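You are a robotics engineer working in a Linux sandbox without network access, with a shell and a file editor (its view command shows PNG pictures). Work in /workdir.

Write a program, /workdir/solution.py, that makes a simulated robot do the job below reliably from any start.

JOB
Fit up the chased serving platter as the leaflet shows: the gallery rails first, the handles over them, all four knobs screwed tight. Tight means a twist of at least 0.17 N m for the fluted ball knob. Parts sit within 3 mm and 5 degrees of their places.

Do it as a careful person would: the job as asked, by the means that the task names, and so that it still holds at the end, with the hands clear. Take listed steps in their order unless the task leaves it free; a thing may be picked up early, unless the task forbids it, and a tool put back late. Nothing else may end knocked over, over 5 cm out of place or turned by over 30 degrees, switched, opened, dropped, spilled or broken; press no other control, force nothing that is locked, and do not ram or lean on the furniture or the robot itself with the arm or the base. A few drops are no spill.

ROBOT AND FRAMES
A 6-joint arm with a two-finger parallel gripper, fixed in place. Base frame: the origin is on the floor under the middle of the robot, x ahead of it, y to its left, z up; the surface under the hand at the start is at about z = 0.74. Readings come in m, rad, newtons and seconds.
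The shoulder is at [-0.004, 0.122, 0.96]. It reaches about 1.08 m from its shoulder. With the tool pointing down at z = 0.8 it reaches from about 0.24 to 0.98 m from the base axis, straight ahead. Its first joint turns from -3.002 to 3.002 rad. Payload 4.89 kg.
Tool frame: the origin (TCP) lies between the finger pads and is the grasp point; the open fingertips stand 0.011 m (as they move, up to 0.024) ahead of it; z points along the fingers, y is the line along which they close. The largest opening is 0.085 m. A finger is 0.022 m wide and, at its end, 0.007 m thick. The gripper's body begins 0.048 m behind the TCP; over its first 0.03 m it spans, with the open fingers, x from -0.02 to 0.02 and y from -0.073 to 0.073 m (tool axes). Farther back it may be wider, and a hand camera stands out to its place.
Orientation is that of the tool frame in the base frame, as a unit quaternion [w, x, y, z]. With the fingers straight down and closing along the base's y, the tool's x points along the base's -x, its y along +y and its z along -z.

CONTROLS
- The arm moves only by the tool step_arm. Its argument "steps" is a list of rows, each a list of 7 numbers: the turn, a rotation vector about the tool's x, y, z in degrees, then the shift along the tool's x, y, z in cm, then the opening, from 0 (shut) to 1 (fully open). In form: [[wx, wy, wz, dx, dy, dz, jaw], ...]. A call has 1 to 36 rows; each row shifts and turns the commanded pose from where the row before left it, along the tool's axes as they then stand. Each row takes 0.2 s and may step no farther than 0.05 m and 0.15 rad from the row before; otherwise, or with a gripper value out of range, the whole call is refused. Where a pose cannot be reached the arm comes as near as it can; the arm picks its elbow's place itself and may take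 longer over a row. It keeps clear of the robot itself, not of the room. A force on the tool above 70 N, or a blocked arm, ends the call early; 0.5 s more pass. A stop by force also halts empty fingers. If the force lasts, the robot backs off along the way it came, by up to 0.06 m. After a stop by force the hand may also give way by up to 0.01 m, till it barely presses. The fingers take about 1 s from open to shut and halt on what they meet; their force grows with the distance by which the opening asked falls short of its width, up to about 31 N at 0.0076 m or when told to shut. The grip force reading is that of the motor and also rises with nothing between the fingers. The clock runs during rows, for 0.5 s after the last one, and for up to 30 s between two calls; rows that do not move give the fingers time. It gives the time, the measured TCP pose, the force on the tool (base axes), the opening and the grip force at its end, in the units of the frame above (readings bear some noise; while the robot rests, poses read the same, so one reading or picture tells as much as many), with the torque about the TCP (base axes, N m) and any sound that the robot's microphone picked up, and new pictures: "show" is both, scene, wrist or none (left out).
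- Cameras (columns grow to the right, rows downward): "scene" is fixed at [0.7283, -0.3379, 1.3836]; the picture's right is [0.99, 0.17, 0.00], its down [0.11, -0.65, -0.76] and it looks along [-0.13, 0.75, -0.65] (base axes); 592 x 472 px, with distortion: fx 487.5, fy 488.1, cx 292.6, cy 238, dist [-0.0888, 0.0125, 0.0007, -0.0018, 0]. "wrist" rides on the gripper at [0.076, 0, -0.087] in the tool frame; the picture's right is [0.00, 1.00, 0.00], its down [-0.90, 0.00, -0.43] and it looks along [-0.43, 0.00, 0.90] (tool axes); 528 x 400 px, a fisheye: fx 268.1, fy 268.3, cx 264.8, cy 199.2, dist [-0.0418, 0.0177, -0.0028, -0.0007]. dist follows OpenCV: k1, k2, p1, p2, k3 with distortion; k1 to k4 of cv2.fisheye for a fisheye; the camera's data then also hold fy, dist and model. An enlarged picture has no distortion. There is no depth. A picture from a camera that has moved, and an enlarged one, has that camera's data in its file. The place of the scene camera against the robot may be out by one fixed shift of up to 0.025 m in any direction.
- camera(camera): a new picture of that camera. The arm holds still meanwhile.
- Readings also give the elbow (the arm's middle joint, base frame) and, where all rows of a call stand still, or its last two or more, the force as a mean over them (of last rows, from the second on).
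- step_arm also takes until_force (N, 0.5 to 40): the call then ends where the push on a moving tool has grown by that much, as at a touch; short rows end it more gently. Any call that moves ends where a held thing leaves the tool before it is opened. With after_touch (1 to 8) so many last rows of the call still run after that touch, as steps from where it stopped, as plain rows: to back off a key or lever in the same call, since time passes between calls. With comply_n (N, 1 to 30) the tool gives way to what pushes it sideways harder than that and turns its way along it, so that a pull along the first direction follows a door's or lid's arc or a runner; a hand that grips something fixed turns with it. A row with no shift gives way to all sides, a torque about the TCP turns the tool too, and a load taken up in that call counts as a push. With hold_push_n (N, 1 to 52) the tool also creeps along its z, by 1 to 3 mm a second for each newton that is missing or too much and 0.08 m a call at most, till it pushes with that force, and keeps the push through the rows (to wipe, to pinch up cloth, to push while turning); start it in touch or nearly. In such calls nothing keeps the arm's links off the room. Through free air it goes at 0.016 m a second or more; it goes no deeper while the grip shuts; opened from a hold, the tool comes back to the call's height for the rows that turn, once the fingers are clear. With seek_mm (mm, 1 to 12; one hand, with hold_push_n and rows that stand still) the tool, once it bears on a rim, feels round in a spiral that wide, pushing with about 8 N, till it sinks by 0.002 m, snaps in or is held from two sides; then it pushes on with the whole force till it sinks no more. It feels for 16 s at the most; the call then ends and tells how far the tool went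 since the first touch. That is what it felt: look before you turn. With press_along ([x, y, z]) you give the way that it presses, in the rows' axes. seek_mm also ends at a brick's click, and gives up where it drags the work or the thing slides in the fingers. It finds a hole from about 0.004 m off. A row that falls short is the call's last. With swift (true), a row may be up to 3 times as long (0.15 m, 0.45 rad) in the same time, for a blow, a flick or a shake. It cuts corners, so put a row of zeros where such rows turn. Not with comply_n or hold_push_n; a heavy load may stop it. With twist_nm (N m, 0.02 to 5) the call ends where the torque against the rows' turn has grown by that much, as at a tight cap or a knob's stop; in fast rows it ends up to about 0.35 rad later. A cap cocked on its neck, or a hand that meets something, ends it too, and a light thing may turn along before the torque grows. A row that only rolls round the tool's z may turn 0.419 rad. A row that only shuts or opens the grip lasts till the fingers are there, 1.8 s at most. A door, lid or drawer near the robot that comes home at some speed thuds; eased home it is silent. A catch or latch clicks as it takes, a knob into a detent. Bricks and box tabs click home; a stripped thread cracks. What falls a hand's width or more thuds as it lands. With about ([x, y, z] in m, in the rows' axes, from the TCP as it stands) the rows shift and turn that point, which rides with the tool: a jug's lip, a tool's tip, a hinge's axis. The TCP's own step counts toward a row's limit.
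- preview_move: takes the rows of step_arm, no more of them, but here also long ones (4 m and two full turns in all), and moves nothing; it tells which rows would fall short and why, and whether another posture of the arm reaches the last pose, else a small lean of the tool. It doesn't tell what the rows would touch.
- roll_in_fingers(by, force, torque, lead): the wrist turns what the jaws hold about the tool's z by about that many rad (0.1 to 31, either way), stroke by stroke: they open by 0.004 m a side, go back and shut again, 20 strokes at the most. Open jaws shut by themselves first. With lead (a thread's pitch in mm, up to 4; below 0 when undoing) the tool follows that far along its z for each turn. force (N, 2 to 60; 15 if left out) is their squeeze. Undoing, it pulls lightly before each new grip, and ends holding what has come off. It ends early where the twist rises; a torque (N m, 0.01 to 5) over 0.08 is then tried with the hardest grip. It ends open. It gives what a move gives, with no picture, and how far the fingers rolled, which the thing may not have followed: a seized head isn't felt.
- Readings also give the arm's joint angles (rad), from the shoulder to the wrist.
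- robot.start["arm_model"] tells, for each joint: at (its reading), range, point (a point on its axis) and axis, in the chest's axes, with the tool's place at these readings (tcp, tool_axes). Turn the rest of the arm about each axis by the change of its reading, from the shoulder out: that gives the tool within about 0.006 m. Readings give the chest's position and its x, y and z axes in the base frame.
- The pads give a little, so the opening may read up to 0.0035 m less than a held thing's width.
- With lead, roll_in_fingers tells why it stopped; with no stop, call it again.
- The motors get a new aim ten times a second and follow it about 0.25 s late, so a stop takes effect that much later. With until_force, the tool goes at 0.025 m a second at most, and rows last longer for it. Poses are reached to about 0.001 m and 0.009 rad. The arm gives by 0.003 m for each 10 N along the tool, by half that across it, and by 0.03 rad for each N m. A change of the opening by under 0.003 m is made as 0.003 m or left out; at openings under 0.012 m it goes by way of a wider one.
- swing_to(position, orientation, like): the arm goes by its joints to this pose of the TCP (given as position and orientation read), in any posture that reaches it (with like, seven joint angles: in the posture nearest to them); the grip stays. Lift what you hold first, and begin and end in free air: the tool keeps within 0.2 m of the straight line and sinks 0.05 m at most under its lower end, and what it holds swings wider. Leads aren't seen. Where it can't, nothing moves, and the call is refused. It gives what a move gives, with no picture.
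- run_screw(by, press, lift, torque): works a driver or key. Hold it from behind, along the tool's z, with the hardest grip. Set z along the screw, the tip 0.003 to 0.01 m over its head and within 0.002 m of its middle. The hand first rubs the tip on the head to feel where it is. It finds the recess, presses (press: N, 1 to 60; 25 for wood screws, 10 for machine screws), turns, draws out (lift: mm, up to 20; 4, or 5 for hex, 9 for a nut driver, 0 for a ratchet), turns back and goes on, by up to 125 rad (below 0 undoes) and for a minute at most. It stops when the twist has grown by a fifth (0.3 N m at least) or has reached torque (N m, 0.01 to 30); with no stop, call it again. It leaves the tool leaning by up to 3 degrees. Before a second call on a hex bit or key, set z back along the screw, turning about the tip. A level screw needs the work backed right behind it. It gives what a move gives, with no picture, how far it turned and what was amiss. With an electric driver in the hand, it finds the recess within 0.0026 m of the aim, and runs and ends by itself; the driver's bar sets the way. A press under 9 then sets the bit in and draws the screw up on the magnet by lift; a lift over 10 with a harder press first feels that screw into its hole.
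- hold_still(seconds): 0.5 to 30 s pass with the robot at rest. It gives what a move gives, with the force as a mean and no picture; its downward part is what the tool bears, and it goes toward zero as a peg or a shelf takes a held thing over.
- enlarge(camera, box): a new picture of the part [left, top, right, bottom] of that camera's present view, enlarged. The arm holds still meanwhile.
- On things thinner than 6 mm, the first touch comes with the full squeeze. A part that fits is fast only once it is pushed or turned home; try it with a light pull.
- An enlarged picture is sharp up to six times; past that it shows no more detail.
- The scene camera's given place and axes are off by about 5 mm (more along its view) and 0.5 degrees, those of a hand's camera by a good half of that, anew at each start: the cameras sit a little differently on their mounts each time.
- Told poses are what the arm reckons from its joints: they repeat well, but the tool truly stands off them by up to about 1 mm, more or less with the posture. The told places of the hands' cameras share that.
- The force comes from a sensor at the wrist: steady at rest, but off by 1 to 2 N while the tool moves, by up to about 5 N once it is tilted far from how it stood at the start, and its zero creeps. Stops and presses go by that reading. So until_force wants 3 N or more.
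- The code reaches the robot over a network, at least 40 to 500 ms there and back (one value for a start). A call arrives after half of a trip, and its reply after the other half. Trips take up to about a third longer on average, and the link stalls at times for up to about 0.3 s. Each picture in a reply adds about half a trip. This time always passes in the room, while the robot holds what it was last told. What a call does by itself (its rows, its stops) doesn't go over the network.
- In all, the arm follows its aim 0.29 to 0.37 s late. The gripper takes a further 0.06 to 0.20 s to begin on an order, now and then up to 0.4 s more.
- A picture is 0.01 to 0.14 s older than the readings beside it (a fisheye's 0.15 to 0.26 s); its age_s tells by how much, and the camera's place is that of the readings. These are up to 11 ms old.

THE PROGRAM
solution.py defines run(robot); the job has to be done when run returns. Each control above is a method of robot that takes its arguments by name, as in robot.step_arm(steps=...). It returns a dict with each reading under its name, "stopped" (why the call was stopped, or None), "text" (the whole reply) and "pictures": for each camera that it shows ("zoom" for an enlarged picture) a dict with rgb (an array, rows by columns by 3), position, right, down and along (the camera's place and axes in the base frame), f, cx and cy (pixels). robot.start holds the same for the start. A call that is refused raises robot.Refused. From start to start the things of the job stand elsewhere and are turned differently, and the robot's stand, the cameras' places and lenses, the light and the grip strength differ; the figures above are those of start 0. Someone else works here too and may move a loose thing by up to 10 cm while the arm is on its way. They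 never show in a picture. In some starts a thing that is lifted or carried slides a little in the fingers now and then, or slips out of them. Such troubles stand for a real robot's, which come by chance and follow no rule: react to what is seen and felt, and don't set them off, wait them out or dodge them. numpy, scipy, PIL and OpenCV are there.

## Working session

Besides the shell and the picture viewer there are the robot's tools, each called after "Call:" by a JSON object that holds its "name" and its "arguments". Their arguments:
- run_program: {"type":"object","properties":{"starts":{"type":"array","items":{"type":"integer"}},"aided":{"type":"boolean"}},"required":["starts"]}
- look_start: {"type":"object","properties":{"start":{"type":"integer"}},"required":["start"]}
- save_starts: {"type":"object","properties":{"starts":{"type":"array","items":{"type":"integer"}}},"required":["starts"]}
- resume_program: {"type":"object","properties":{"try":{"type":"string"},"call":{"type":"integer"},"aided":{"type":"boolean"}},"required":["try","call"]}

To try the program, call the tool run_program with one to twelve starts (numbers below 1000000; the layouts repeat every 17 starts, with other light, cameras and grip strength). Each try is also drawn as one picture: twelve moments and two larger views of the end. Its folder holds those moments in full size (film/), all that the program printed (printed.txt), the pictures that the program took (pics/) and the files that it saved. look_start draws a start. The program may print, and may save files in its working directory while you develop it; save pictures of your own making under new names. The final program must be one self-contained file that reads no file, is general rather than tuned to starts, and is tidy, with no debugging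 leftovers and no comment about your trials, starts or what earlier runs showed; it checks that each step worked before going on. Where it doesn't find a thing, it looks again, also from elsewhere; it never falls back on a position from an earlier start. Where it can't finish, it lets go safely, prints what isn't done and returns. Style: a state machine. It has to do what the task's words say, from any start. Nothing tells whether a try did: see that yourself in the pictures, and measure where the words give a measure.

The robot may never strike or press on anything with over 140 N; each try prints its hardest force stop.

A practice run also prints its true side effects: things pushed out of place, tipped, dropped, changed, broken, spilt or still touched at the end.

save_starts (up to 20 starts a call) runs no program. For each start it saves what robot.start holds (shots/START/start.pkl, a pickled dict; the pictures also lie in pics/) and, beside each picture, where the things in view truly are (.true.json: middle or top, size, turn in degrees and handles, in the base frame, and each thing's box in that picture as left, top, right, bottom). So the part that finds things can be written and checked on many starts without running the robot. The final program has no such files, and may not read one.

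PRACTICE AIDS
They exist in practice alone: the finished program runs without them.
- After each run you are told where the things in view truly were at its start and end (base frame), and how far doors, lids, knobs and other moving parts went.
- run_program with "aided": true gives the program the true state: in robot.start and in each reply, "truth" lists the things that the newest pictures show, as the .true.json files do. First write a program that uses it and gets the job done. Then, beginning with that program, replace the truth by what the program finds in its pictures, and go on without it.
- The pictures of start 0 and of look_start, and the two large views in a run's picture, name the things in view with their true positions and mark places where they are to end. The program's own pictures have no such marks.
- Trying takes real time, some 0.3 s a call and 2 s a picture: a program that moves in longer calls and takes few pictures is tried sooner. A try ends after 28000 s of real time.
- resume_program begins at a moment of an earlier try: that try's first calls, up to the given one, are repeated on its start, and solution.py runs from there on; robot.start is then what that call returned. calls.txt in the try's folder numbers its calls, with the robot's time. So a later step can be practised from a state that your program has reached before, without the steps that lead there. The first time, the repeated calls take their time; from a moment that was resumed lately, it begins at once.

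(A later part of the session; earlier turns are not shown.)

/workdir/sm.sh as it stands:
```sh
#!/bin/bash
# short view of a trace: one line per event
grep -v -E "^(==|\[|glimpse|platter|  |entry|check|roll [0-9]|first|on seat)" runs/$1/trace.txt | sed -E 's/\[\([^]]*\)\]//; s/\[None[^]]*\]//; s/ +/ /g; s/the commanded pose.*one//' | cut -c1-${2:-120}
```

Call:
{"name": "run_program", "arguments": {"starts": [163,180,150,151,152,153,154,155,157,161], "aided": true}}

```text
start 163: the program ran to its end; ended at 688 s after 329 calls; force stops 0; side effects: none; picture: runs/017_start163/film.png
truly, at the start (base frame, m): chased serving platter middle [0.646, 0.389, 0.77], turned 50.0 degrees; pierced gallery rail middle [0.384, 0.286, 0.749], turned -39.0 degrees; arched scroll handle middle [0.356, 0.564, 0.775], turned -43.0 degrees; pierced gallery rail middle [0.703, 0.265, 0.759], turned 47.0 degrees; arched scroll handle middle [0.735, 0.208, 0.775], turned -43.0 degrees; fluted ball knob middle [0.232, 0.602, 0.762], turned -34.0 degrees; fluted ball knob middle [0.514, 0.51, 0.762], turned -85.0 degrees; fluted ball knob middle [0.729, 0.047, 0.762], turned 88.0 degrees; fluted ball knob middle [0.669, 0.102, 0.762], turned 100.0 degrees
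truly, at the end (base frame, m): chased serving platter middle [0.647, 0.389, 0.77], turned 50.0 degrees; pierced gallery rail middle [0.417, 0.51, 0.759], turned 47.0 degrees; arched scroll handle middle [0.398, 0.509, 0.769], turned -51.0 degrees; pierced gallery rail middle [0.703, 0.265, 0.759], turned 47.0 degrees; arched scroll handle middle [0.735, 0.208, 0.775], turned -43.0 degrees; fluted ball knob middle [0.232, 0.602, 0.762], turned -34.0 degrees; fluted ball knob middle [0.413, 0.377, 0.762], turned -170.0 degrees; fluted ball knob middle [0.729, 0.047, 0.762], turned 88.0 degrees; fluted ball knob middle [0.669, 0.102, 0.762], turned 100.0 degrees; green felt board middle [0.545, 0.386, 0.745], turned -43.0 degrees
Not fitted: 2 x rail, 2 x handle, 4 x knob
Last trouble: a part slipped out of the fingers

start 180: the program ran to its end; ended at 524 s after 290 calls; force stops 0; side effects: none; picture: runs/017_start180/film.png
truly, at the start (base frame, m): chased serving platter middle [0.646, 0.389, 0.77], turned 50.0 degrees; pierced gallery rail middle [0.384, 0.286, 0.749], turned -39.0 degrees; arched scroll handle middle [0.356, 0.564, 0.775], turned -43.0 degrees; pierced gallery rail middle [0.703, 0.265, 0.759], turned 47.0 degrees; arched scroll handle middle [0.735, 0.208, 0.775], turned -43.0 degrees; fluted ball knob middle [0.232, 0.602, 0.762], turned -34.0 degrees; fluted ball knob middle [0.514, 0.51, 0.762], turned -85.0 degrees; fluted ball knob middle [0.729, 0.047, 0.762], turned 88.0 degrees; fluted ball knob middle [0.669, 0.102, 0.762], turned 100.0 degrees
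truly, at the end (base frame, m): chased serving platter middle [0.646, 0.389, 0.77], turned 50.0 degrees; pierced gallery rail middle [0.417, 0.511, 0.759], turned 47.0 degrees; arched scroll handle middle [0.317, 0.537, 0.775], turned -43.0 degrees; pierced gallery rail middle [0.703, 0.265, 0.759], turned 47.0 degrees; arched scroll handle middle [0.735, 0.208, 0.775], turned -43.0 degrees; fluted ball knob middle [0.232, 0.602, 0.762], turned -34.0 degrees; fluted ball knob middle [0.482, 0.45, 0.762], turned -84.0 degrees; fluted ball knob middle [0.732, 0.405, 0.768], turned 97.0 degrees; fluted ball knob middle [0.669, 0.102, 0.762], turned 100.0 degrees; green felt board middle [0.545, 0.386, 0.745], turned -43.0 degrees
Not fitted: 2 x rail, 2 x handle, 4 x knob
Last trouble: something was not found, or did not go on

start 150: the program ran to its end; ended at 569 s after 306 calls; force stops 0; side effects: none; picture: runs/017_start150/film.png
truly, at the start (base frame, m): chased serving platter middle [0.599, 0.513, 0.775], turned -134.0 degrees; pierced gallery rail middle [0.502, 0.657, 0.759], turned 45.0 degrees; arched scroll handle middle [0.325, 0.702, 0.775], turned 177.0 degrees; pierced gallery rail middle [0.518, 0.33, 0.759], turned 125.0 degrees; arched scroll handle middle [0.873, 0.31, 0.775], turned -55.0 degrees; fluted ball knob middle [0.426, 0.805, 0.762], turned -157.0 degrees; fluted ball knob middle [0.378, 0.517, 0.762], turned -19.0 degrees; fluted ball knob middle [0.621, 0.357, 0.762], turned -178.0 degrees; fluted ball knob middle [0.827, 0.183, 0.752], turned 113.0 degrees
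truly, at the end (base frame, m): chased serving platter middle [0.599, 0.513, 0.775], turned -134.0 degrees; pierced gallery rail middle [0.738, 0.31, 0.759], turned 58.0 degrees; arched scroll handle middle [0.325, 0.702, 0.775], turned 177.0 degrees; pierced gallery rail middle [0.518, 0.33, 0.759], turned 125.0 degrees; arched scroll handle middle [0.762, 0.21, 0.775], turned 148.0 degrees; fluted ball knob middle [0.426, 0.805, 0.762], turned -157.0 degrees; fluted ball knob middle [0.473, 0.53, 0.762], turned 82.0 degrees; fluted ball knob middle [0.621, 0.357, 0.762], turned -178.0 degrees; fluted ball knob middle [0.871, 0.31, 0.762], turned 168.0 degrees; green felt board middle [0.574, 0.487, 0.745], turned -48.0 degrees
Not fitted: 2 x rail, 2 x handle, 4 x knob
Last trouble: something was not found, or did not go on

start 151: the program ran to its end; ended at 601 s after 326 calls; force stops 0; side effects: none; picture: runs/017_start151/film.png
truly, at the start (base frame, m): chased serving platter middle [0.664, 0.306, 0.775], turned -24.0 degrees; pierced gallery rail middle [0.481, 0.394, 0.759], turned 42.0 degrees; arched scroll handle middle [0.363, 0.469, 0.775], turned 43.0 degrees; pierced gallery rail middle [0.726, 0.095, 0.759], turned 42.0 degrees; arched scroll handle middle [0.747, -0.072, 0.775], turned 51.0 degrees; fluted ball knob middle [0.471, 0.552, 0.762], turned -67.0 degrees; fluted ball knob middle [0.423, 0.252, 0.762], turned -65.0 degrees; fluted ball knob middle [0.621, 0.05, 0.762], turned -45.0 degrees; fluted ball knob middle [0.981, -0.01, 0.752], turned 83.0 degrees
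truly, at the end (base frame, m): chased serving platter middle [0.664, 0.306, 0.775], turned -24.0 degrees; pierced gallery rail middle [0.471, 0.406, 0.759], turned 42.0 degrees; arched scroll handle middle [0.363, 0.469, 0.775], turned 43.0 degrees; pierced gallery rail middle [0.726, 0.095, 0.759], turned 42.0 degrees; arched scroll handle middle [0.812, 0.026, 0.775], turned 102.0 degrees; fluted ball knob middle [0.537, 0.183, 0.762], turned -49.0 degrees; fluted ball knob middle [0.423, 0.252, 0.762], turned -65.0 degrees; fluted ball knob middle [0.628, 0.052, 0.762], turned -40.0 degrees; fluted ball knob middle [0.981, -0.01, 0.752], turned 83.0 degrees; green felt board middle [0.611, 0.248, 0.745], turned -48.0 degrees
Not fitted: 2 x rail, 2 x handle, 4 x knob
Last trouble: a part slipped out of the fingers

start 152: the program ran to its end; ended at 575 s after 301 calls; force stops 0; side effects: none; picture: runs/017_start152/film.png
truly, at the start (base frame, m): chased serving platter middle [0.632, 0.519, 0.775], turned 77.0 degrees; pierced gallery rail middle [0.473, 0.6, 0.759], turned 47.0 degrees; arched scroll handle middle [0.393, 0.677, 0.775], turned 114.0 degrees; pierced gallery rail middle [0.834, 0.392, 0.759], turned -134.0 degrees; arched scroll handle middle [0.795, 0.296, 0.775], turned -43.0 degrees; fluted ball knob middle [0.32, 0.576, 0.762], turned -20.0 degrees; fluted ball knob middle [0.429, 0.812, 0.762], turned -159.0 degrees; fluted ball knob middle [0.925, 0.281, 0.762], turned -6.0 degrees; fluted ball knob middle [0.784, 0.151, 0.762], turned -138.0 degrees; green felt board middle [0.605, 0.474, 0.745], turned -43.0 degrees
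truly, at the end (base frame, m): chased serving platter middle [0.632, 0.519, 0.775], turned 77.0 degrees; pierced gallery rail middle [0.473, 0.6, 0.759], turned 47.0 degrees; arched scroll handle middle [0.444, 0.696, 0.775], turned 137.0 degrees; pierced gallery rail middle [0.739, 0.352, 0.759], turned -118.0 degrees; arched scroll handle middle [0.688, 0.364, 0.782], turned -75.0 degrees; fluted ball knob middle [0.32, 0.576, 0.762], turned -20.0 degrees; fluted ball knob middle [0.4, 0.737, 0.762], turned -83.0 degrees; fluted ball knob middle [0.925, 0.281, 0.762], turned -6.0 degrees; fluted ball knob middle [0.784, 0.151, 0.762], turned -138.0 degrees; green felt board middle [0.605, 0.474, 0.745], turned -43.0 degrees
Not fitted: 2 x rail, 2 x handle, 4 x knob
Last trouble: the arm fell short of its goal

start 153: the program ran to its end; ended at 565 s after 309 calls; force stops 0; side effects: none; picture: runs/017_start153/film.png
truly, at the start (base frame, m): chased serving platter middle [0.643, 0.383, 0.77], turned 36.0 degrees; pierced gallery rail middle [0.506, 0.436, 0.759], turned 43.0 degrees; arched scroll handle middle [0.462, 0.483, 0.775], turned -47.0 degrees; pierced gallery rail middle [0.63, 0.09, 0.759], turned 135.0 degrees; arched scroll handle middle [0.864, 0.148, 0.775], turned -27.0 degrees; fluted ball knob middle [0.289, 0.574, 0.752], turned 3.0 degrees; fluted ball knob middle [0.441, 0.609, 0.762], turned 59.0 degrees; fluted ball knob middle [0.769, 0.182, 0.762], turned -48.0 degrees; fluted ball knob middle [0.736, 0.113, 0.762], turned -36.0 degrees
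truly, at the end (base frame, m): chased serving platter middle [0.643, 0.383, 0.77], turned 36.0 degrees; pierced gallery rail middle [0.416, 0.538, 0.759], turned 28.0 degrees; arched scroll handle middle [0.438, 0.439, 0.775], turned -47.0 degrees; pierced gallery rail middle [0.63, 0.09, 0.759], turned 135.0 degrees; arched scroll handle middle [0.864, 0.148, 0.775], turned -27.0 degrees; fluted ball knob middle [0.289, 0.574, 0.752], turned 3.0 degrees; fluted ball knob middle [0.441, 0.609, 0.762], turned 59.0 degrees; fluted ball knob middle [0.741, 0.161, 0.762], turned -40.0 degrees; fluted ball knob middle [0.756, 0.244, 0.762], turned 22.0 degrees; green felt board middle [0.639, 0.293, 0.745], turned -47.0 degrees
Not fitted: 2 x rail, 2 x handle, 4 x knob
Last trouble: the fingers missed the knob

start 154: the program ran to its end; ended at 703 s after 384 calls; force stops 0; side effects: none; picture: runs/017_start154/film.png
truly, at the start (base frame, m): chased serving platter middle [0.628, 0.409, 0.77], turned -145.0 degrees; pierced gallery rail middle [0.45, 0.481, 0.759], turned 43.0 degrees; arched scroll handle middle [0.405, 0.528, 0.775], turned -47.0 degrees; pierced gallery rail middle [0.7, 0.178, 0.759], turned -146.0 degrees; arched scroll handle middle [0.79, -0.006, 0.765], turned -47.0 degrees; fluted ball knob middle [0.373, 0.653, 0.762], turned -175.0 degrees; fluted ball knob middle [0.378, 0.353, 0.762], turned -150.0 degrees; fluted ball knob middle [0.845, 0.277, 0.762], turned 66.0 degrees; fluted ball knob middle [0.593, 0.156, 0.762], turned 126.0 degrees; green felt board middle [0.583, 0.338, 0.745], turned -47.0 degrees
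truly, at the end (base frame, m): chased serving platter middle [0.628, 0.409, 0.77], turned -145.0 degrees; pierced gallery rail middle [0.45, 0.481, 0.759], turned 43.0 degrees; arched scroll handle middle [0.514, 0.477, 0.762], turned 123.0 degrees; pierced gallery rail middle [0.785, 0.198, 0.759], turned -17.0 degrees; arched scroll handle middle [0.753, 0.086, 0.775], turned -92.0 degrees; fluted ball knob middle [0.373, 0.653, 0.762], turned -175.0 degrees; fluted ball knob middle [0.378, 0.353, 0.762], turned -150.0 degrees; fluted ball knob middle [0.845, 0.277, 0.762], turned 66.0 degrees; fluted ball knob middle [0.614, 0.162, 0.762], turned 79.0 degrees; green felt board middle [0.583, 0.338, 0.745], turned -47.0 degrees
Not fitted: 2 x rail, 2 x handle, 4 x knob
Last trouble: something was not found, or did not go on

start 155: the program ran to its end; ended at 807 s after 381 calls; force stops 0; side effects: none; picture: runs/017_start155/film.png
truly, at the start (base frame, m): chased serving platter middle [0.682, 0.321, 0.77], turned -147.0 degrees; pierced gallery rail middle [0.511, 0.399, 0.759], turned 47.0 degrees; arched scroll handle middle [0.399, 0.471, 0.775], turned -49.0 degrees; pierced gallery rail middle [0.575, 0.147, 0.759], turned -41.0 degrees; arched scroll handle middle [0.953, 0.014, 0.774], turned 47.0 degrees; fluted ball knob middle [0.304, 0.401, 0.762], turned -113.0 degrees; fluted ball knob middle [0.404, 0.645, 0.752], turned -130.0 degrees; fluted ball knob middle [1.006, 0.091, 0.762], turned 71.0 degrees; fluted ball knob middle [0.959, 0.104, 0.762], turned 54.0 degrees
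truly, at the end (base frame, m): chased serving platter middle [0.683, 0.322, 0.77], turned -147.0 degrees; pierced gallery rail middle [0.445, 0.455, 0.759], turned 36.0 degrees; arched scroll handle middle [0.469, 0.374, 0.775], turned -58.0 degrees; pierced gallery rail middle [0.787, 0.145, 0.759], turned -163.0 degrees; arched scroll handle middle [0.954, 0.013, 0.774], turned 49.0 degrees; fluted ball knob middle [0.304, 0.401, 0.762], turned -113.0 degrees; fluted ball knob middle [0.404, 0.645, 0.752], turned -130.0 degrees; fluted ball knob middle [1.006, 0.091, 0.762], turned 71.0 degrees; fluted ball knob middle [0.798, 0.068, 0.762], turned -49.0 degrees; green felt board middle [0.654, 0.266, 0.745], turned -43.0 degrees
Not fitted: 2 x rail, 2 x handle, 4 x knob
Last trouble: a part slipped out of the fingers

start 157: the program ran to its end; ended at 761 s after 407 calls; force stops 0; side effects: none; picture: runs/017_start157/film.png
truly, at the start (base frame, m): chased serving platter middle [0.665, 0.428, 0.775], turned -47.0 degrees; pierced gallery rail middle [0.542, 0.566, 0.759], turned -147.0 degrees; arched scroll handle middle [0.473, 0.605, 0.775], turned -47.0 degrees; pierced gallery rail middle [0.896, 0.354, 0.759], turned -45.0 degrees; arched scroll handle middle [0.917, 0.163, 0.775], turned 41.0 degrees; fluted ball knob middle [0.477, 0.681, 0.762], turned 140.0 degrees; fluted ball knob middle [0.39, 0.691, 0.762], turned -64.0 degrees; fluted ball knob middle [0.774, 0.239, 0.762], turned 101.0 degrees; fluted ball knob middle [0.65, 0.245, 0.762], turned 13.0 degrees; green felt board middle [0.65, 0.415, 0.745], turned -47.0 degrees
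truly, at the end (base frame, m): chased serving platter middle [0.666, 0.428, 0.775], turned -47.0 degrees; pierced gallery rail middle [0.492, 0.585, 0.759], turned -143.0 degrees; arched scroll handle middle [0.478, 0.601, 0.775], turned -44.0 degrees; pierced gallery rail middle [0.896, 0.354, 0.759], turned -45.0 degrees; arched scroll handle middle [0.917, 0.163, 0.775], turned 41.0 degrees; fluted ball knob middle [0.477, 0.681, 0.762], turned 140.0 degrees; fluted ball knob middle [0.391, 0.691, 0.762], turned -64.0 degrees; fluted ball knob middle [0.775, 0.239, 0.762], turned 101.0 degrees; fluted ball knob middle [0.65, 0.245, 0.762], turned 13.0 degrees; green felt board middle [0.651, 0.415, 0.745], turned -47.0 degrees
Not fitted: 2 x rail, 2 x handle, 4 x knob
Last trouble: a part slipped out of the fingers

start 161: the program ran to its end; ended at 631 s after 369 calls; force stops 0; side effects: none; picture: runs/017_start161/film.png
truly, at the start (base frame, m): chased serving platter middle [0.582, -0.388, 0.775], turned 21.0 degrees; pierced gallery rail middle [0.677, -0.192, 0.759], turned -49.0 degrees; arched scroll handle middle [0.726, -0.15, 0.775], turned -139.0 degrees; pierced gallery rail middle [0.334, -0.431, 0.759], turned 130.0 degrees; arched scroll handle middle [0.236, -0.526, 0.775], turned 140.0 degrees; fluted ball knob middle [0.554, -0.117, 0.762], turned 92.0 degrees; fluted ball knob middle [0.571, -0.185, 0.762], turned -41.0 degrees; fluted ball knob middle [0.38, -0.283, 0.762], turned -46.0 degrees; fluted ball knob middle [0.347, -0.653, 0.762], turned 108.0 degrees; green felt board middle [0.529, -0.32, 0.745], turned -139.0 degrees; leaflet middle [0.748, -0.626, 0.873], turned -144.0 degrees
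truly, at the end (base frame, m): chased serving platter middle [0.582, -0.388, 0.775], turned 21.0 degrees; pierced gallery rail middle [0.677, -0.192, 0.759], turned -49.0 degrees; arched scroll handle middle [0.726, -0.15, 0.775], turned -139.0 degrees; pierced gallery rail middle [0.371, -0.459, 0.759], turned 116.0 degrees; arched scroll handle middle [0.236, -0.526, 0.775], turned 140.0 degrees; fluted ball knob middle [0.554, -0.117, 0.762], turned 92.0 degrees; fluted ball knob middle [0.571, -0.185, 0.762], turned -41.0 degrees; fluted ball knob middle [0.38, -0.283, 0.762], turned -46.0 degrees; fluted ball knob middle [0.347, -0.653, 0.762], turned 108.0 degrees; green felt board middle [0.529, -0.32, 0.745], turned -139.0 degrees
Not fitted: 2 x rail, 2 x handle, 4 x knob
Last trouble: something was not found, or did not go on
```

```bash
cd /workdir; for s in 163 180 150 151 152; do echo "--- $s"; ./sm.sh 017_start$s 110 | grep -v -E "^(rail|handle) 4|^rest|^grip.*True" | head -40; done
```

```text
--- 163
grip 0.0032 29.2 [-0.1, 0.7, 0.3] [-27.53 0.34 10.79] False 0
down True [ 0.74 -0.08 -0.59] [0.1, 0.9, 0.1]
rail 0 [0.4148 0.5128 0.7529] [0. 0. 0.]
rail 0 [0.4148 0.5128 0.7529] [0. 0. 0.]
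lying rail 4 [0.69, 0.53, 0.71, 0.53] [0.4301 0.4985 0.7597] [-0.75 0.66 -0. ] [ 8.72 -8.07 -2.23]
pinch True 0.018 [-0.1, 0.1, 0.7] [-0.2902 -0.173 1.1839]
rolled None 0.018 [0.2, 0.7, 0.1] [0.41 0.57 1.62]
down stopped in row 1: the force on the tool changed by as much as was asked; the commanded pose now lies on t
dropped rail [0.54 0.4297 0.8731]
RIGHTED rail
down True [ 0.09 -0.08 0.34] [0.4, 0.4, 0.5]
dropped handle [0.3796 0.5339 0.8956]
RIGHTED handle
TROUBLE a part slipped out of the fingers [0.3498 0.5718 0.8953]
knob 0.6 [0.5142 0.5104 0.7619] [ 0.0218 -0.0236 0.9995] [-0.36 0.79 1.85]
dropped knob [0.5897 0.5197 0.8686]
knob 0.47 [0.6099 0.5065 0.7626] [ 0.5 -0.86 0.12] [ 1.94 -4.17 2.6 ]
touched on the way down [ 0.37 -0.82 -4.74] [0.2, 0.7, 1.5]
grip 0.0248 33.0 [0.8, 0.8, 0.7] [-11.27 0.78 23.16] False 11
low carry 23
down True [-0.66 0.23 -0.34] [2.7, -1.0, 0.1]
knob 0.63 [0.4353 0.3578 0.7621] [0.0469 0.0712 0.9964] [ 0.75 1.16 -0.64]
RIGHTED knob
low carry 4
down True [ 0.31 -0.14 0.04] [0.1, 0.3, 1.0]
--- 180
grip 0.0032 23.0 [-0.1, -1.3, 0.0] [-26.02 0.22 9.83] False 0
down True [ 0.71 -0.36 -0.38] [1.1, 1.3, 0.0]
rail 0 [0.4198 0.5106 0.7527] [0. 0. 0.]
rail 0 [0.4198 0.5106 0.7527] [0. 0. 0.]
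lying rail 3 [0.45, 0.69, 0.5, 0.71] [0.4354 0.4957 0.7592] [-0.75 0.66 -0. ] [ 9.09 -8.72 -2.49]
pinch True 0.018 [-0.3, -0.8, -0.1] [ 0.9031 -0.6076 1.0999]
rolled None 0.018 [0.4, 0.8, 0.1] [-0.37 0.15 1.63]
down stopped in row 1: the force on the tool changed by as much as was asked; the commanded pose now lies on t
dropped rail [0.4726 0.4538 0.8729]
RIGHTED rail
down True [ 0.43 -0.36 -0.01] [-0.1, -0.8, -0.7]
dropped handle [0.4254 0.4732 0.8935]
RIGHTED handle
down True [ 0.11 0.16 -0.27] [-1.0, -0.7, 0.6]
knob 0.59 [0.728 0.0476 0.7611] [ 0.038 -0.0237 0.999 ] [-0.5552 -0.1562 1.1226]
dropped knob [0.6917 0.3372 0.8689]
knob 0.63 [0.5135 0.5093 0.7618] [0.0715 0.001 0.9974] [ 0.43 -0.27 1.78]
RIGHTED knob
low carry 8
down True [0.28 0.02 0.08] [-0.4, -0.9, 0.7]
--- 150
dropped rail [0.4923 0.6226 0.8731]
RIGHTED rail
down True [-0.03 0.2 -1.18] [0.4, -0.2, 0.5]
handle 3 [0.8741 0.3096 0.7499] [-0.42 2.29 -3.15]
dropped handle [0.8166 0.3274 0.8957]
RIGHTED handle
down True [ 0.44 0.27 -0.53] [0.9, -0.3, 1.0]
knob 0.57 [0.3793 0.5166 0.7612] [-0.0251 0.0047 0.9997] [-0.3255 0.1169 1.2029]
dropped knob [0.4629 0.5613 0.8683]
knob 0.47 [0.4744 0.53 0.7604] [ 0.52 -0.16 -0.84] [ 3.07 -0.24 0.42]
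touched on the way down [ -0.24 0.45 -14.39] [0.1, 0.7, 1.5]
knob 0.52 [0.8284 0.1821 0.7506] [0.0395 0.0571 0.9976] [-1.44 -1.22 -9.44]
grip 0.0248 22.5 [-2.0, 0.2, 3.3] [ 0.31 0.13 24.24] False 2
low carry 15
down True [-0.23 0.56 0.46] [-0.5, -0.3, 0.8]
knob 0.62 [0.8725 0.3103 0.7604] [ 0.029 -0.0282 0.9992] [ 0.21 -0.5 -1.83]
RIGHTED knob
low carry 2
down True [ 0. -0.03 -0.77] [-0.5, -0.3, 0.8]
--- 151
dropped rail [0.4898 0.3523 0.8741]
rail 2 [0.5146 0.343 0.7456] [6.09 1.14 3.65]
rail 2 [0.5146 0.343 0.7456] [6.09 1.14 3.65]
rail 2 [0.5202 0.332 0.7454] [ 3.06 -0.67 3.42]
rail 2 [0.5202 0.332 0.7454] [ 3.06 -0.67 3.42]
rail 2 [0.519 0.3349 0.7458] [-4.95 -4.25 3.78]
RIGHTED rail
down True [ 0.26 -0.16 -0.98] [-0.2, 0.8, 2.3]
dropped handle [0.7535 0.0246 0.895 ]
RIGHTED handle
down True [ 0.09 -0.32 -0.94] [-0.9, 0.2, 1.1]
knob 0.66 [0.6193 0.0505 0.7605] [ 0.0514 -0.0567 0.9971] [-0.02 0.36 0.5 ]
TROUBLE a part slipped out of the fingers [0.6141 0.0615 0.8697]
knob 0.63 [0.4698 0.5519 0.7601] [0.0654 0.0496 0.9966] [0.42 0.4 0.08]
dropped knob [0.5006 0.4019 0.8694]
knob 0.6 [0.4714 0.3406 0.7614] [0.91 0.41 0.1 ] [ 0.05 -1.07 1.45]
grip 0.026 39.5 [0.4, 1.0, 0.0] [-11.2 -3.42 17.09] False 9
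low carry 2
down True [1.17 1.23 3.37] [0.7, 1.2, 6.8]
knob 0.63 [0.5388 0.1771 0.7608] [0.0042 0.0402 0.9992] [ 1.85 -7.17 -6.21]
RIGHTED knob
low carry 2
down True [ 0.16 -0.03 -1.04] [0.0, 1.2, 0.3]
--- 152
TROUBLE the arm fell short of its goal [0.8445 0.412 0.8717]
down True [-0.08 0.1 0.25] [-1.6, 0.1, 0.5]
dropped rail [0.6833 0.3686 0.8727]
RIGHTED rail
down True [-0.15 0.2 0.03] [-0.4, 0.4, -2.5]
dropped handle [0.7078 0.3424 0.8954]
handle 0 [0.701 0.347 0.753] [0. 0. 0.]
handle 0 [0.701 0.347 0.753] [0. 0. 0.]
RIGHTED handle
down True [ 0.57 -0.17 0.26] [-0.6, 0.7, 0.5]
knob 0.53 [0.4306 0.8117 0.7608] [0.1495 0.1179 0.9817] [-1.0904 0.7547 0.8325]
dropped knob [0.4441 0.799 0.869 ]
knob 0.59 [0.4508 0.7889 0.7615] [0.0678 0.1098 0.9916] [-1.55 -0.2 1.45]
RIGHTED knob
low carry 9
down True [-0.39 -0.24 0.25] [-1.1, 0.1, 0.5]
```

```bash
cd /workdir && for s in 153 154 155 157 161; do echo "--- $s"; ./sm.sh 017_start$s 110 | grep -v -E "^(rail|handle) 4|^rest|^grip.*True" | head -50; done
```

```text
--- 153
dropped rail [0.5354 0.3895 0.8723]
rail 3 [0.5768 0.3761 0.7612] [-3.69 0.3 19.23]
RIGHTED rail
down True [ 0.3 0.51 -0.62] [-0.5, 0.0, -0.3]
dropped handle [0.6596 0.4646 0.8938]
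handle 0 [0.6673 0.4755 0.7565] [0. 0. 0.]
handle 0 [0.6673 0.4755 0.7565] [0. 0. 0.]
lying handle 2 [0.52, 0.47] [0.6658 0.4719 0.7668] [ 0.36 0.93 -0.11] [-0.25 -0.38 6.44]
grip 0.0129 41.1 [-0.6, 0.6, 0.2] [ -1.04 -43.21 22.85] False 8
down True [ 0.5332 -0.4667 0.8256] [0.5, 1.1, 1.4]
RIGHTED handle
down True [ 0.34 -0.34 0.58] [-1.6, -0.4, 3.2]
knob 0.62 [0.7686 0.1824 0.762 ] [ 0.0552 -0.0068 0.9985] [0.77 0.99 2.03]
TROUBLE the fingers missed the knob [0.7686 0.1833 0.7751]
knob 0.63 [0.8095 0.1397 0.7621] [0.0372 0.0163 0.9992] [-0.5 0.14 2.13]
dropped knob [0.7404 0.1735 0.8695]
knob 0.63 [0.7359 0.1135 0.7616] [0.0462 0.0683 0.9966] [-0.51 0.8 1.64]
RIGHTED knob
low carry 15
down True [ 0.4 -0.51 0.04] [-0.7, 0.0, 0.4]
--- 154
dropped rail [0.666 0.2412 0.8725]
rail 0 [0.6826 0.2508 0.751 ] [0. 0. 0.]
rail 0 [0.6826 0.2508 0.751 ] [0. 0. 0.]
lying rail 4 [0.49, 0.68, 0.47, 0.69] [0.6782 0.258 0.7595] [ 0.54 -0.84 0. ] [ 0.37 -0.36 -0.51]
grip 0.0179 20.6 [0.1, 0.0, 0.9] [ 0.11 8.64 18.3 ] False 0
down True [0.775 0.1976 0.9876] [-0.1, 0.3, 2.3]
rail 0 [0.7861 0.1988 0.7504] [0. 0. 0.]
rail 0 [0.7861 0.1988 0.7504] [0. 0. 0.]
lying rail 4 [0.68, 0.53, 0.71, 0.51] [0.7843 0.1902 0.7599] [0.29 0.96 0. ] [0.82 0.01 0.54]
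pinch True 0.0179 [-0.3, 0.5, 0.5] [-0.52 -0.3 -0.12]
rolled None 0.0179 [-1.7, 2.3, -1.0] [-0.33 -0.07 1.53]
down None [-0.43 0.13 -1.27] [-1.8, 2.4, 1.7]
grip 0.0032 16.8 [0.3, 0.4, 1.2] [-27.1 -0.77 9.92] False 0
down True [-0.1 0.81 -0.85] [-0.9, 1.0, 0.1]
rail 0 [0.7852 0.1995 0.7524] [0. 0. 0.]
rail 0 [0.7852 0.1995 0.7524] [0. 0. 0.]
lying rail 4 [0.69, 0.51, 0.71, 0.52] [0.7794 0.1816 0.76 ] [ 0.27 0.96 -0. ] [-3.25 -9.35 -1.39]
pinch True 0.0179 [-0.2, -0.2, 0.6] [-0.49 0.88 -0.64]
rolled None 0.0179 [-1.1, 2.1, -1.8] [-0.1026 0.5443 0.8031]
down None [-0.2 0.64 -0.8 ] [-2.0, 2.1, 2.4]
RIGHTED rail
down True [ 0.2255 -0.511 0.8937] [-0.2, -0.1, 0.7]
dropped handle [0.5002 0.5135 0.8953]
handle 0 [0.5091 0.4968 0.7565] [0. 0. 0.]
handle 0 [0.5091 0.4968 0.7565] [0. 0. 0.]
lying handle 2 [0.48, 0.52] [0.5083 0.5013 0.762 ] [ 0.26 -0.96 -0.11] [0.05 1.18 1.64]
touched on the way down [-0.35 0.38 -9.66] [-0.4, 0.6, 1.5]
RIGHTED handle
down True [ 0.43 -0.31 0.63] [-0.9, -0.2, 0.9]
knob 0.65 [0.5937 0.157 0.7618] [0.0916 0.0652 0.9937] [ 0.46 -0.84 1.75]
dropped knob [0.5866 0.192 0.8687]
knob 0.66 [0.5686 0.1001 0.7521] [0.08 0.0595 0.995 ] [ 0.03 -1.21 -7.91]
grip 0.0248 20.8 [-0.7, 0.8, 1.1] [ 0.44 0.13 24.31] False 0
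low carry 9
down True [-0.17 -0.3 0.19] [-0.5, 0.3, 0.8]
knob 0.67 [0.6135 0.1625 0.762 ] [ 0.0198 -0.0091 0.9998] [-0.54 0.4 0.03]
RIGHTED knob
low carry 2
down True [-0.11 0.03 -0.08] [-0.3, 0.8, 1.1]
--- 155
TROUBLE the fingers missed the rail [0.4932 0.3796 0.7791]
dropped rail [0.6071 0.1944 0.8721]
grip 0.0031 24.4 [0.4, 0.1, -0.2] [-28.71 -1.38 24.66] False 7
down True [-0.27 -0.02 1.35] [1.0, 0.4, 0.1]
RIGHTED rail
TROUBLE a part slipped out of the fingers [0.7632 0.1376 0.8726]
dropped handle [0.6096 0.4245 0.8947]
RIGHTED handle
down True [0.18 0.09 0.18] [1.3, 0.0, 0.4]
knob 0.61 [0.96 0.1041 0.7622] [ 0.0418 -0.0007 0.9991] [-0.21 -1.02 2.2 ]
dropped knob [0.8842 0.1241 0.869 ]
knob 0.61 [0.8907 0.0834 0.7637] [ 0.44 -0.33 -0.84] [ 0.76 -0.15 3.68]
grip 0.0246 28.3 [1.2, 0.5, 0.2] [-7.96 1.86 5.43] False 11
low carry 10
down True [-0.47 1.16 5.62] [2.0, -1.0, 2.8]
knob 0.51 [0.8193 0.0521 0.7636] [0.01 0.93 0.36] [-0.13 2.79 -5.32]
grip 0.025 28.1 [0.8, 0.0, 0.7] [-10.18 -0.88 19.79] False 11
low carry 3
down True [ 1.89 -1.57 4.17] [1.8, -1.2, 1.5]
knob 0.63 [0.8011 0.0637 0.7626] [0.0459 0.0025 0.9989] [ 1.19 -2.74 -3.35]
RIGHTED knob
low carry 2
down True [0.953 0.5368 0.9117] [1.0, -0.5, 0.4]
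--- 157
dropped rail [0.5254 0.5366 0.8708]
rail 0 [0.5675 0.5075 0.751 ] [0. 0. 0.]
rail 0 [0.5675 0.5075 0.751 ] [0. 0. 0.]
lying rail 4 [0.46, 0.68, 0.42, 0.67] [0.563 0.5168 0.7685] [ 0.44 -0.9 -0. ] [-0.45 1.22 8.46]
pinch False 0.0179 [-1.0, 0.7, 0.5] [-0.19 -0.76 -0.78]
rolled None 0.0179 [-2.0, -1.3, 2.7] [-0.25 -0.45 2.06]
down stopped in row 1: the force on the tool changed by as much as was asked; the commanded pose now lies on t
rail 0 [0.5726 0.4979 0.7665] [0. 0. 0.]
rail 0 [0.5726 0.4979 0.7665] [0. 0. 0.]
lying rail 4 [0.48, 0.69, 0.42, 0.66] [0.573 0.4983 0.769 ] [-0.48 0.88 -0. ] [-3.87 8.4 -6.49]
pinch True 0.0179 [-0.4, 0.0, 0.7] [-1.42 0.3 0.97]
rolled None 0.0179 [-2.4, -0.7, 4.0] [0.06 0.42 2.71]
down None [-0.14 0.22 -0.19] [-3.7, -0.8, 5.9]
rail 2 [0.5774 0.4947 0.7634] [ 2.37 -2.32 -0. ]
grip 0.003 29.0 [-0.7, 0.6, 0.6] [-26.3 0.34 9.62] False 0
down True [0.78 0.04 5.42] [-0.4, -0.9, -1.4]
grip 0.003 28.8 [-0.5, 0.2, 1.3] [-26.74 -0.77 10.41] False 0
down True [ 0.02 1.3 39.91] [-0.6, -0.8, -1.6]
rail 2 [0.5016 0.5705 0.7764] [ -5.02 2.11 -16.8 ]
rail 2 [0.5016 0.5705 0.7764] [ -5.02 2.11 -16.8 ]
lying rail 0 [0.5109 0.5605 0.8022] [-0.47 0.88 0. ] [0. 0. 0.]
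grip 0.003 29.1 [0.0, 0.5, 1.7] [-26.67 0.11 11.32] False 0
down True [-0.37 0.37 4.5 ] [-0.3, -1.0, -1.2]
grip 0.003 29.0 [-0.2, -0.2, 0.7] [-27.26 -0.71 9.73] False 0
down True [-0.31 0.07 5.32] [-1.7, -0.6, 0.2]
grip 0.003 28.9 [-0.4, 0.3, 4.6] [-27.21 -0.32 10.59] False 0
down True [-0.73 0.93 5.28] [-0.2, -0.5, -2.3]
grip 0.003 29.1 [0.6, 0.6, 1.2] [-26.98 0.39 10.67] False 0
down True [ 0.38 -0.01 5.2 ] [-1.6, -0.7, -1.1]
grip 0.003 29.1 [0.2, -0.3, 2.1] [-27.91 0.95 10.92] False 0
down True [1.12 0.06 5.84] [-0.4, 0.5, -0.9]
grip 0.003 29.2 [-1.2, 0.6, 3.9] [-26.67 0.29 11.07] False 0
down True [ 0.96 -0.1 5.03] [-1.7, -0.4, -0.5]
grip 0.003 28.8 [-1.4, 0.6, 2.8] [-26.98 0.1 10.79] False 0
down True [0.44 0.18 5.1 ] [-1.4, -1.1, -0.5]
grip 0.003 29.0 [-0.5, 0.3, 1.6] [-26.92 0.23 10.47] False 0
TROUBLE a part slipped out of the fingers [0.4993 0.5389 0.817 ]
--- 161
dropped rail [ 0.3878 -0.3839 0.8726]
rail 0 [ 0.3733 -0.4372 0.751 ] [0. 0. 0.]
rail 0 [ 0.3733 -0.4372 0.751 ] [0. 0. 0.]
lying rail 4 [0.65, 0.43, 0.68, 0.4] [ 0.3822 -0.4511 0.7664] [0.36 0.93 0. ] [12.08 -5.5 6.41]
grip 0.0181 23.5 [-0.1, -1.1, 0.6] [-0.23 -8.96 17.98] False 0
down True [ 0.0897 -0.8246 1.0357] [-0.1, -0.5, -0.2]
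rail 0 [ 0.3712 -0.4593 0.7504] [0. 0. 0.]
rail 0 [ 0.3712 -0.4593 0.7504] [0. 0. 0.]
lying rail 4 [0.71, 0.49, 0.66, 0.52] [ 0.3626 -0.4632 0.7591] [0.9 0.43 0. ] [-0.58 -0.02 -0.38]
grip 0.0181 24.2 [0.6, 0.2, 0.3] [-0.51 -8.74 18.81] False 0
down True [-0.09 0.79 0.45] [-0.1, 0.0, 0.4]
rail 0 [ 0.3711 -0.4577 0.7499] [0. 0. 0.]
rail 0 [ 0.3711 -0.4577 0.7499] [0. 0. 0.]
lying rail 4 [0.7, 0.5, 0.66, 0.49] [ 0.3624 -0.4619 0.759 ] [0.9 0.43 0. ] [-0.56 -0.4 0.17]
grip 0.0181 24.2 [0.1, -0.1, 0.2] [ 1.01 -8.93 19.38] False 0
down True [-0.29 1.26 0.23] [0.0, -0.1, -1.1]
rail 0 [ 0.3709 -0.4571 0.7496] [0. 0. 0.]
rail 0 [ 0.3709 -0.4571 0.7496] [0. 0. 0.]
lying rail 4 [0.69, 0.51, 0.66, 0.49] [ 0.3623 -0.461 0.7586] [0.9 0.43 0. ] [-0.45 0.1 0. ]
grip 0.0181 23.9 [0.2, 0.1, 0.2] [ 0.25 -8.69 17.78] False 0
down True [ 0.13 -1.52 0.34] [-0.1, -0.3, -2.0]
rail 0 [ 0.3713 -0.46 0.7497] [0. 0. 0.]
rail 0 [ 0.3713 -0.46 0.7497] [0. 0. 0.]
lying rail 4 [0.7, 0.52, 0.66, 0.49] [ 0.3629 -0.4644 0.759 ] [0.9 0.43 0. ] [-0.28 -0.5 0.29]
grip 0.0181 23.9 [0.3, -0.2, 0.7] [ 0.35 -9.47 18.23] False 0
down True [ 0.432 -0.1498 0.8286] [-0.4, -0.4, -1.7]
rail 0 [ 0.3717 -0.4586 0.7502] [0. 0. 0.]
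rail 0 [ 0.3717 -0.4586 0.7502] [0. 0. 0.]
lying rail 4 [0.7, 0.49, 0.65, 0.5] [ 0.3635 -0.4624 0.759 ] [0.9 0.43 0. ] [-0.04 0.11 -0.21]
grip 0.0181 23.5 [-0.2, 0.2, -0.2] [-0.16 -9.07 18.2 ] False 0
down True [-0.53 0.92 0.42] [0.0, 0.1, 1.4]
rail 0 [ 0.3707 -0.4575 0.7498] [0. 0. 0.]
rail 0 [ 0.3707 -0.4575 0.7498] [0. 0. 0.]
lying rail 4 [0.7, 0.5, 0.66, 0.49] [ 0.3621 -0.4614 0.7589] [ 0.9 0.43 -0. ] [-0.49 0.01 0.06]
grip 0.0181 23.8 [0.1, -0.2, 0.4] [-0.51 -8.79 18. ] False 0
down True [0.23 0.27 0.38] [-0.1, 0.0, 1.4]
rail 0 [ 0.3715 -0.4582 0.7498] [0. 0. 0.]
rail 0 [ 0.3715 -0.4582 0.7498] [0. 0. 0.]
lying rail 4 [0.71, 0.49, 0.66, 0.5] [ 0.3628 -0.462 0.7594] [0.9 0.43 0. ] [-0.56 0.19 0.62]
grip 0.0181 24.0 [0.1, -0.4, 0.3] [ 0.03 -9.04 18.41] False 0
down True [-0.24 0.45 0.5 ] [-0.2, 0.0, 1.5]
rail 0 [ 0.3709 -0.458 0.7499] [0. 0. 0.]
rail 0 [ 0.3709 -0.458 0.7499] [0. 0. 0.]
lying rail 4 [0.7, 0.5, 0.65, 0.5] [ 0.3624 -0.4618 0.7591] [ 0.9 0.43 -0. ] [-0.43 0.03 0.2 ]
grip 0.0181 24.1 [0.3, -0.1, 0.6] [-0.52 -9.5 18.48] False 0
down True [0.01 1.12 0.4 ] [0.0, -0.4, 0.9]
rail 0 [ 0.3713 -0.4573 0.7498] [0. 0. 0.]
rail 0 [ 0.3713 -0.4573 0.7498] [0. 0. 0.]
lying rail 4 [0.7, 0.52, 0.65, 0.51] [ 0.3634 -0.4613 0.7595] [ 0.9 0.43 -0. ] [ 0.3003 -0.1107 0.7243]
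grip 0.0181 24.2 [0.3, 0.0, -0.3] [-0.18 -8.99 18.06] False 0
```

```bash
cd /workdir && cat load.py show.py | head -50; grep -n -E "^\[|^==.*SURV" runs/017_start161/trace.txt | head -6 | cut -c1-700; python3 - <<'EOF'
from PIL import Image
a=Image.open('/workdir/runs/017_start161/film.png'); print(a.size)
import glob; print(sorted(glob.glob('/workdir/runs/017_start161/film/*'))[-4:])
EOF
```

```text
import glob
from dev import *
exec(''.join(open(f).read() for f in sorted(glob.glob('/workdir/src/*.py'))))
def trace(*a): pass
def unpack(x):
    if isinstance(x,tuple) and x and isinstance(x[0],str):
        if x[0]=='View': return View(cv2.imread(x[1][0])[:,:,::-1].copy(),x[2],x[3],unpack(x[4]),unpack(x[5]))
        if x[0]=='Pose': return Pose(x[1],x[2])
        if x[0]=='Kind': return {'rail':RAIL,'handle':HANDLE,'knob':KNOB}[x[1]]
    if isinstance(x,list): return [unpack(y) for y in x]
    return x
def finds(pat,name):
    for d in runs(pat):
        if os.path.exists(d+'/finds.pkl'):
            for e in pickle.load(open(d+'/finds.pkl','rb')):
                if e[0]==name: yield (int(d.split('start')[1]),)+e[1:]
from load import *
import sys
def show(d,calls,out='tmp/a.png',cols=4,scale=0.6):
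    L=log('runs/'+d)
    idx=[i for i in calls if i<len(L) and 'zoom' in L[i][2]['pictures']]
    return [L[i][2]['pictures']['zoom']['file'] for i in idx],[d[-2:]+':'+str(i) for i in idx]
if __name__=='__main__':
    F=[];Lb=[]
    for a in sys.argv[3:]:
        d,r=a.split(':'); lo,hi=(r.split('-')+[r])[:2]
        f,l=show(d,range(int(lo),int(hi)+1)); F+=f; Lb+=l
    mont(F,'tmp/a.png',int(sys.argv[1]),float(sys.argv[2]),Lb)
2:== SURVEY 2.3 2
3:[('r', 0.69, [0.33, -0.432]), ('r', 0.61, [0.677, -0.191]), ('h', 0.73, [0.234, -0.525]), ('h', np.float64(0.67), [0.724, -0.149]), ('k', 0.82, [0.378, -0.282]), ('k', 0.79, [0.57, -0.184]), ('k', 0.78, [0.346, -0.652]), ('k', 0.76, [0.553, -0.116]), ('r', 0.43, [0.325, -0.436])]
15:[('r', 0.66, [0.676, -0.192]), ('h', 0.71, [0.726, -0.15]), ('h', np.float64(0.65), [0.233, -0.525]), ('k', 0.82, [0.571, -0.184]), ('k', 0.8, [0.347, -0.653]), ('k', 0.79, [0.38, -0.283]), ('k', 0.79, [0.554, -0.117]), ('r', 0.82, [0.37, -0.446])]
(1280, 1000)
['/workdir/runs/017_start161/film/08_354s.png', '/workdir/runs/017_start161/film/09_417s.png', '/workdir/runs/017_start161/film/10_517s.png', '/workdir/runs/017_start161/film/11_631s.png']
```

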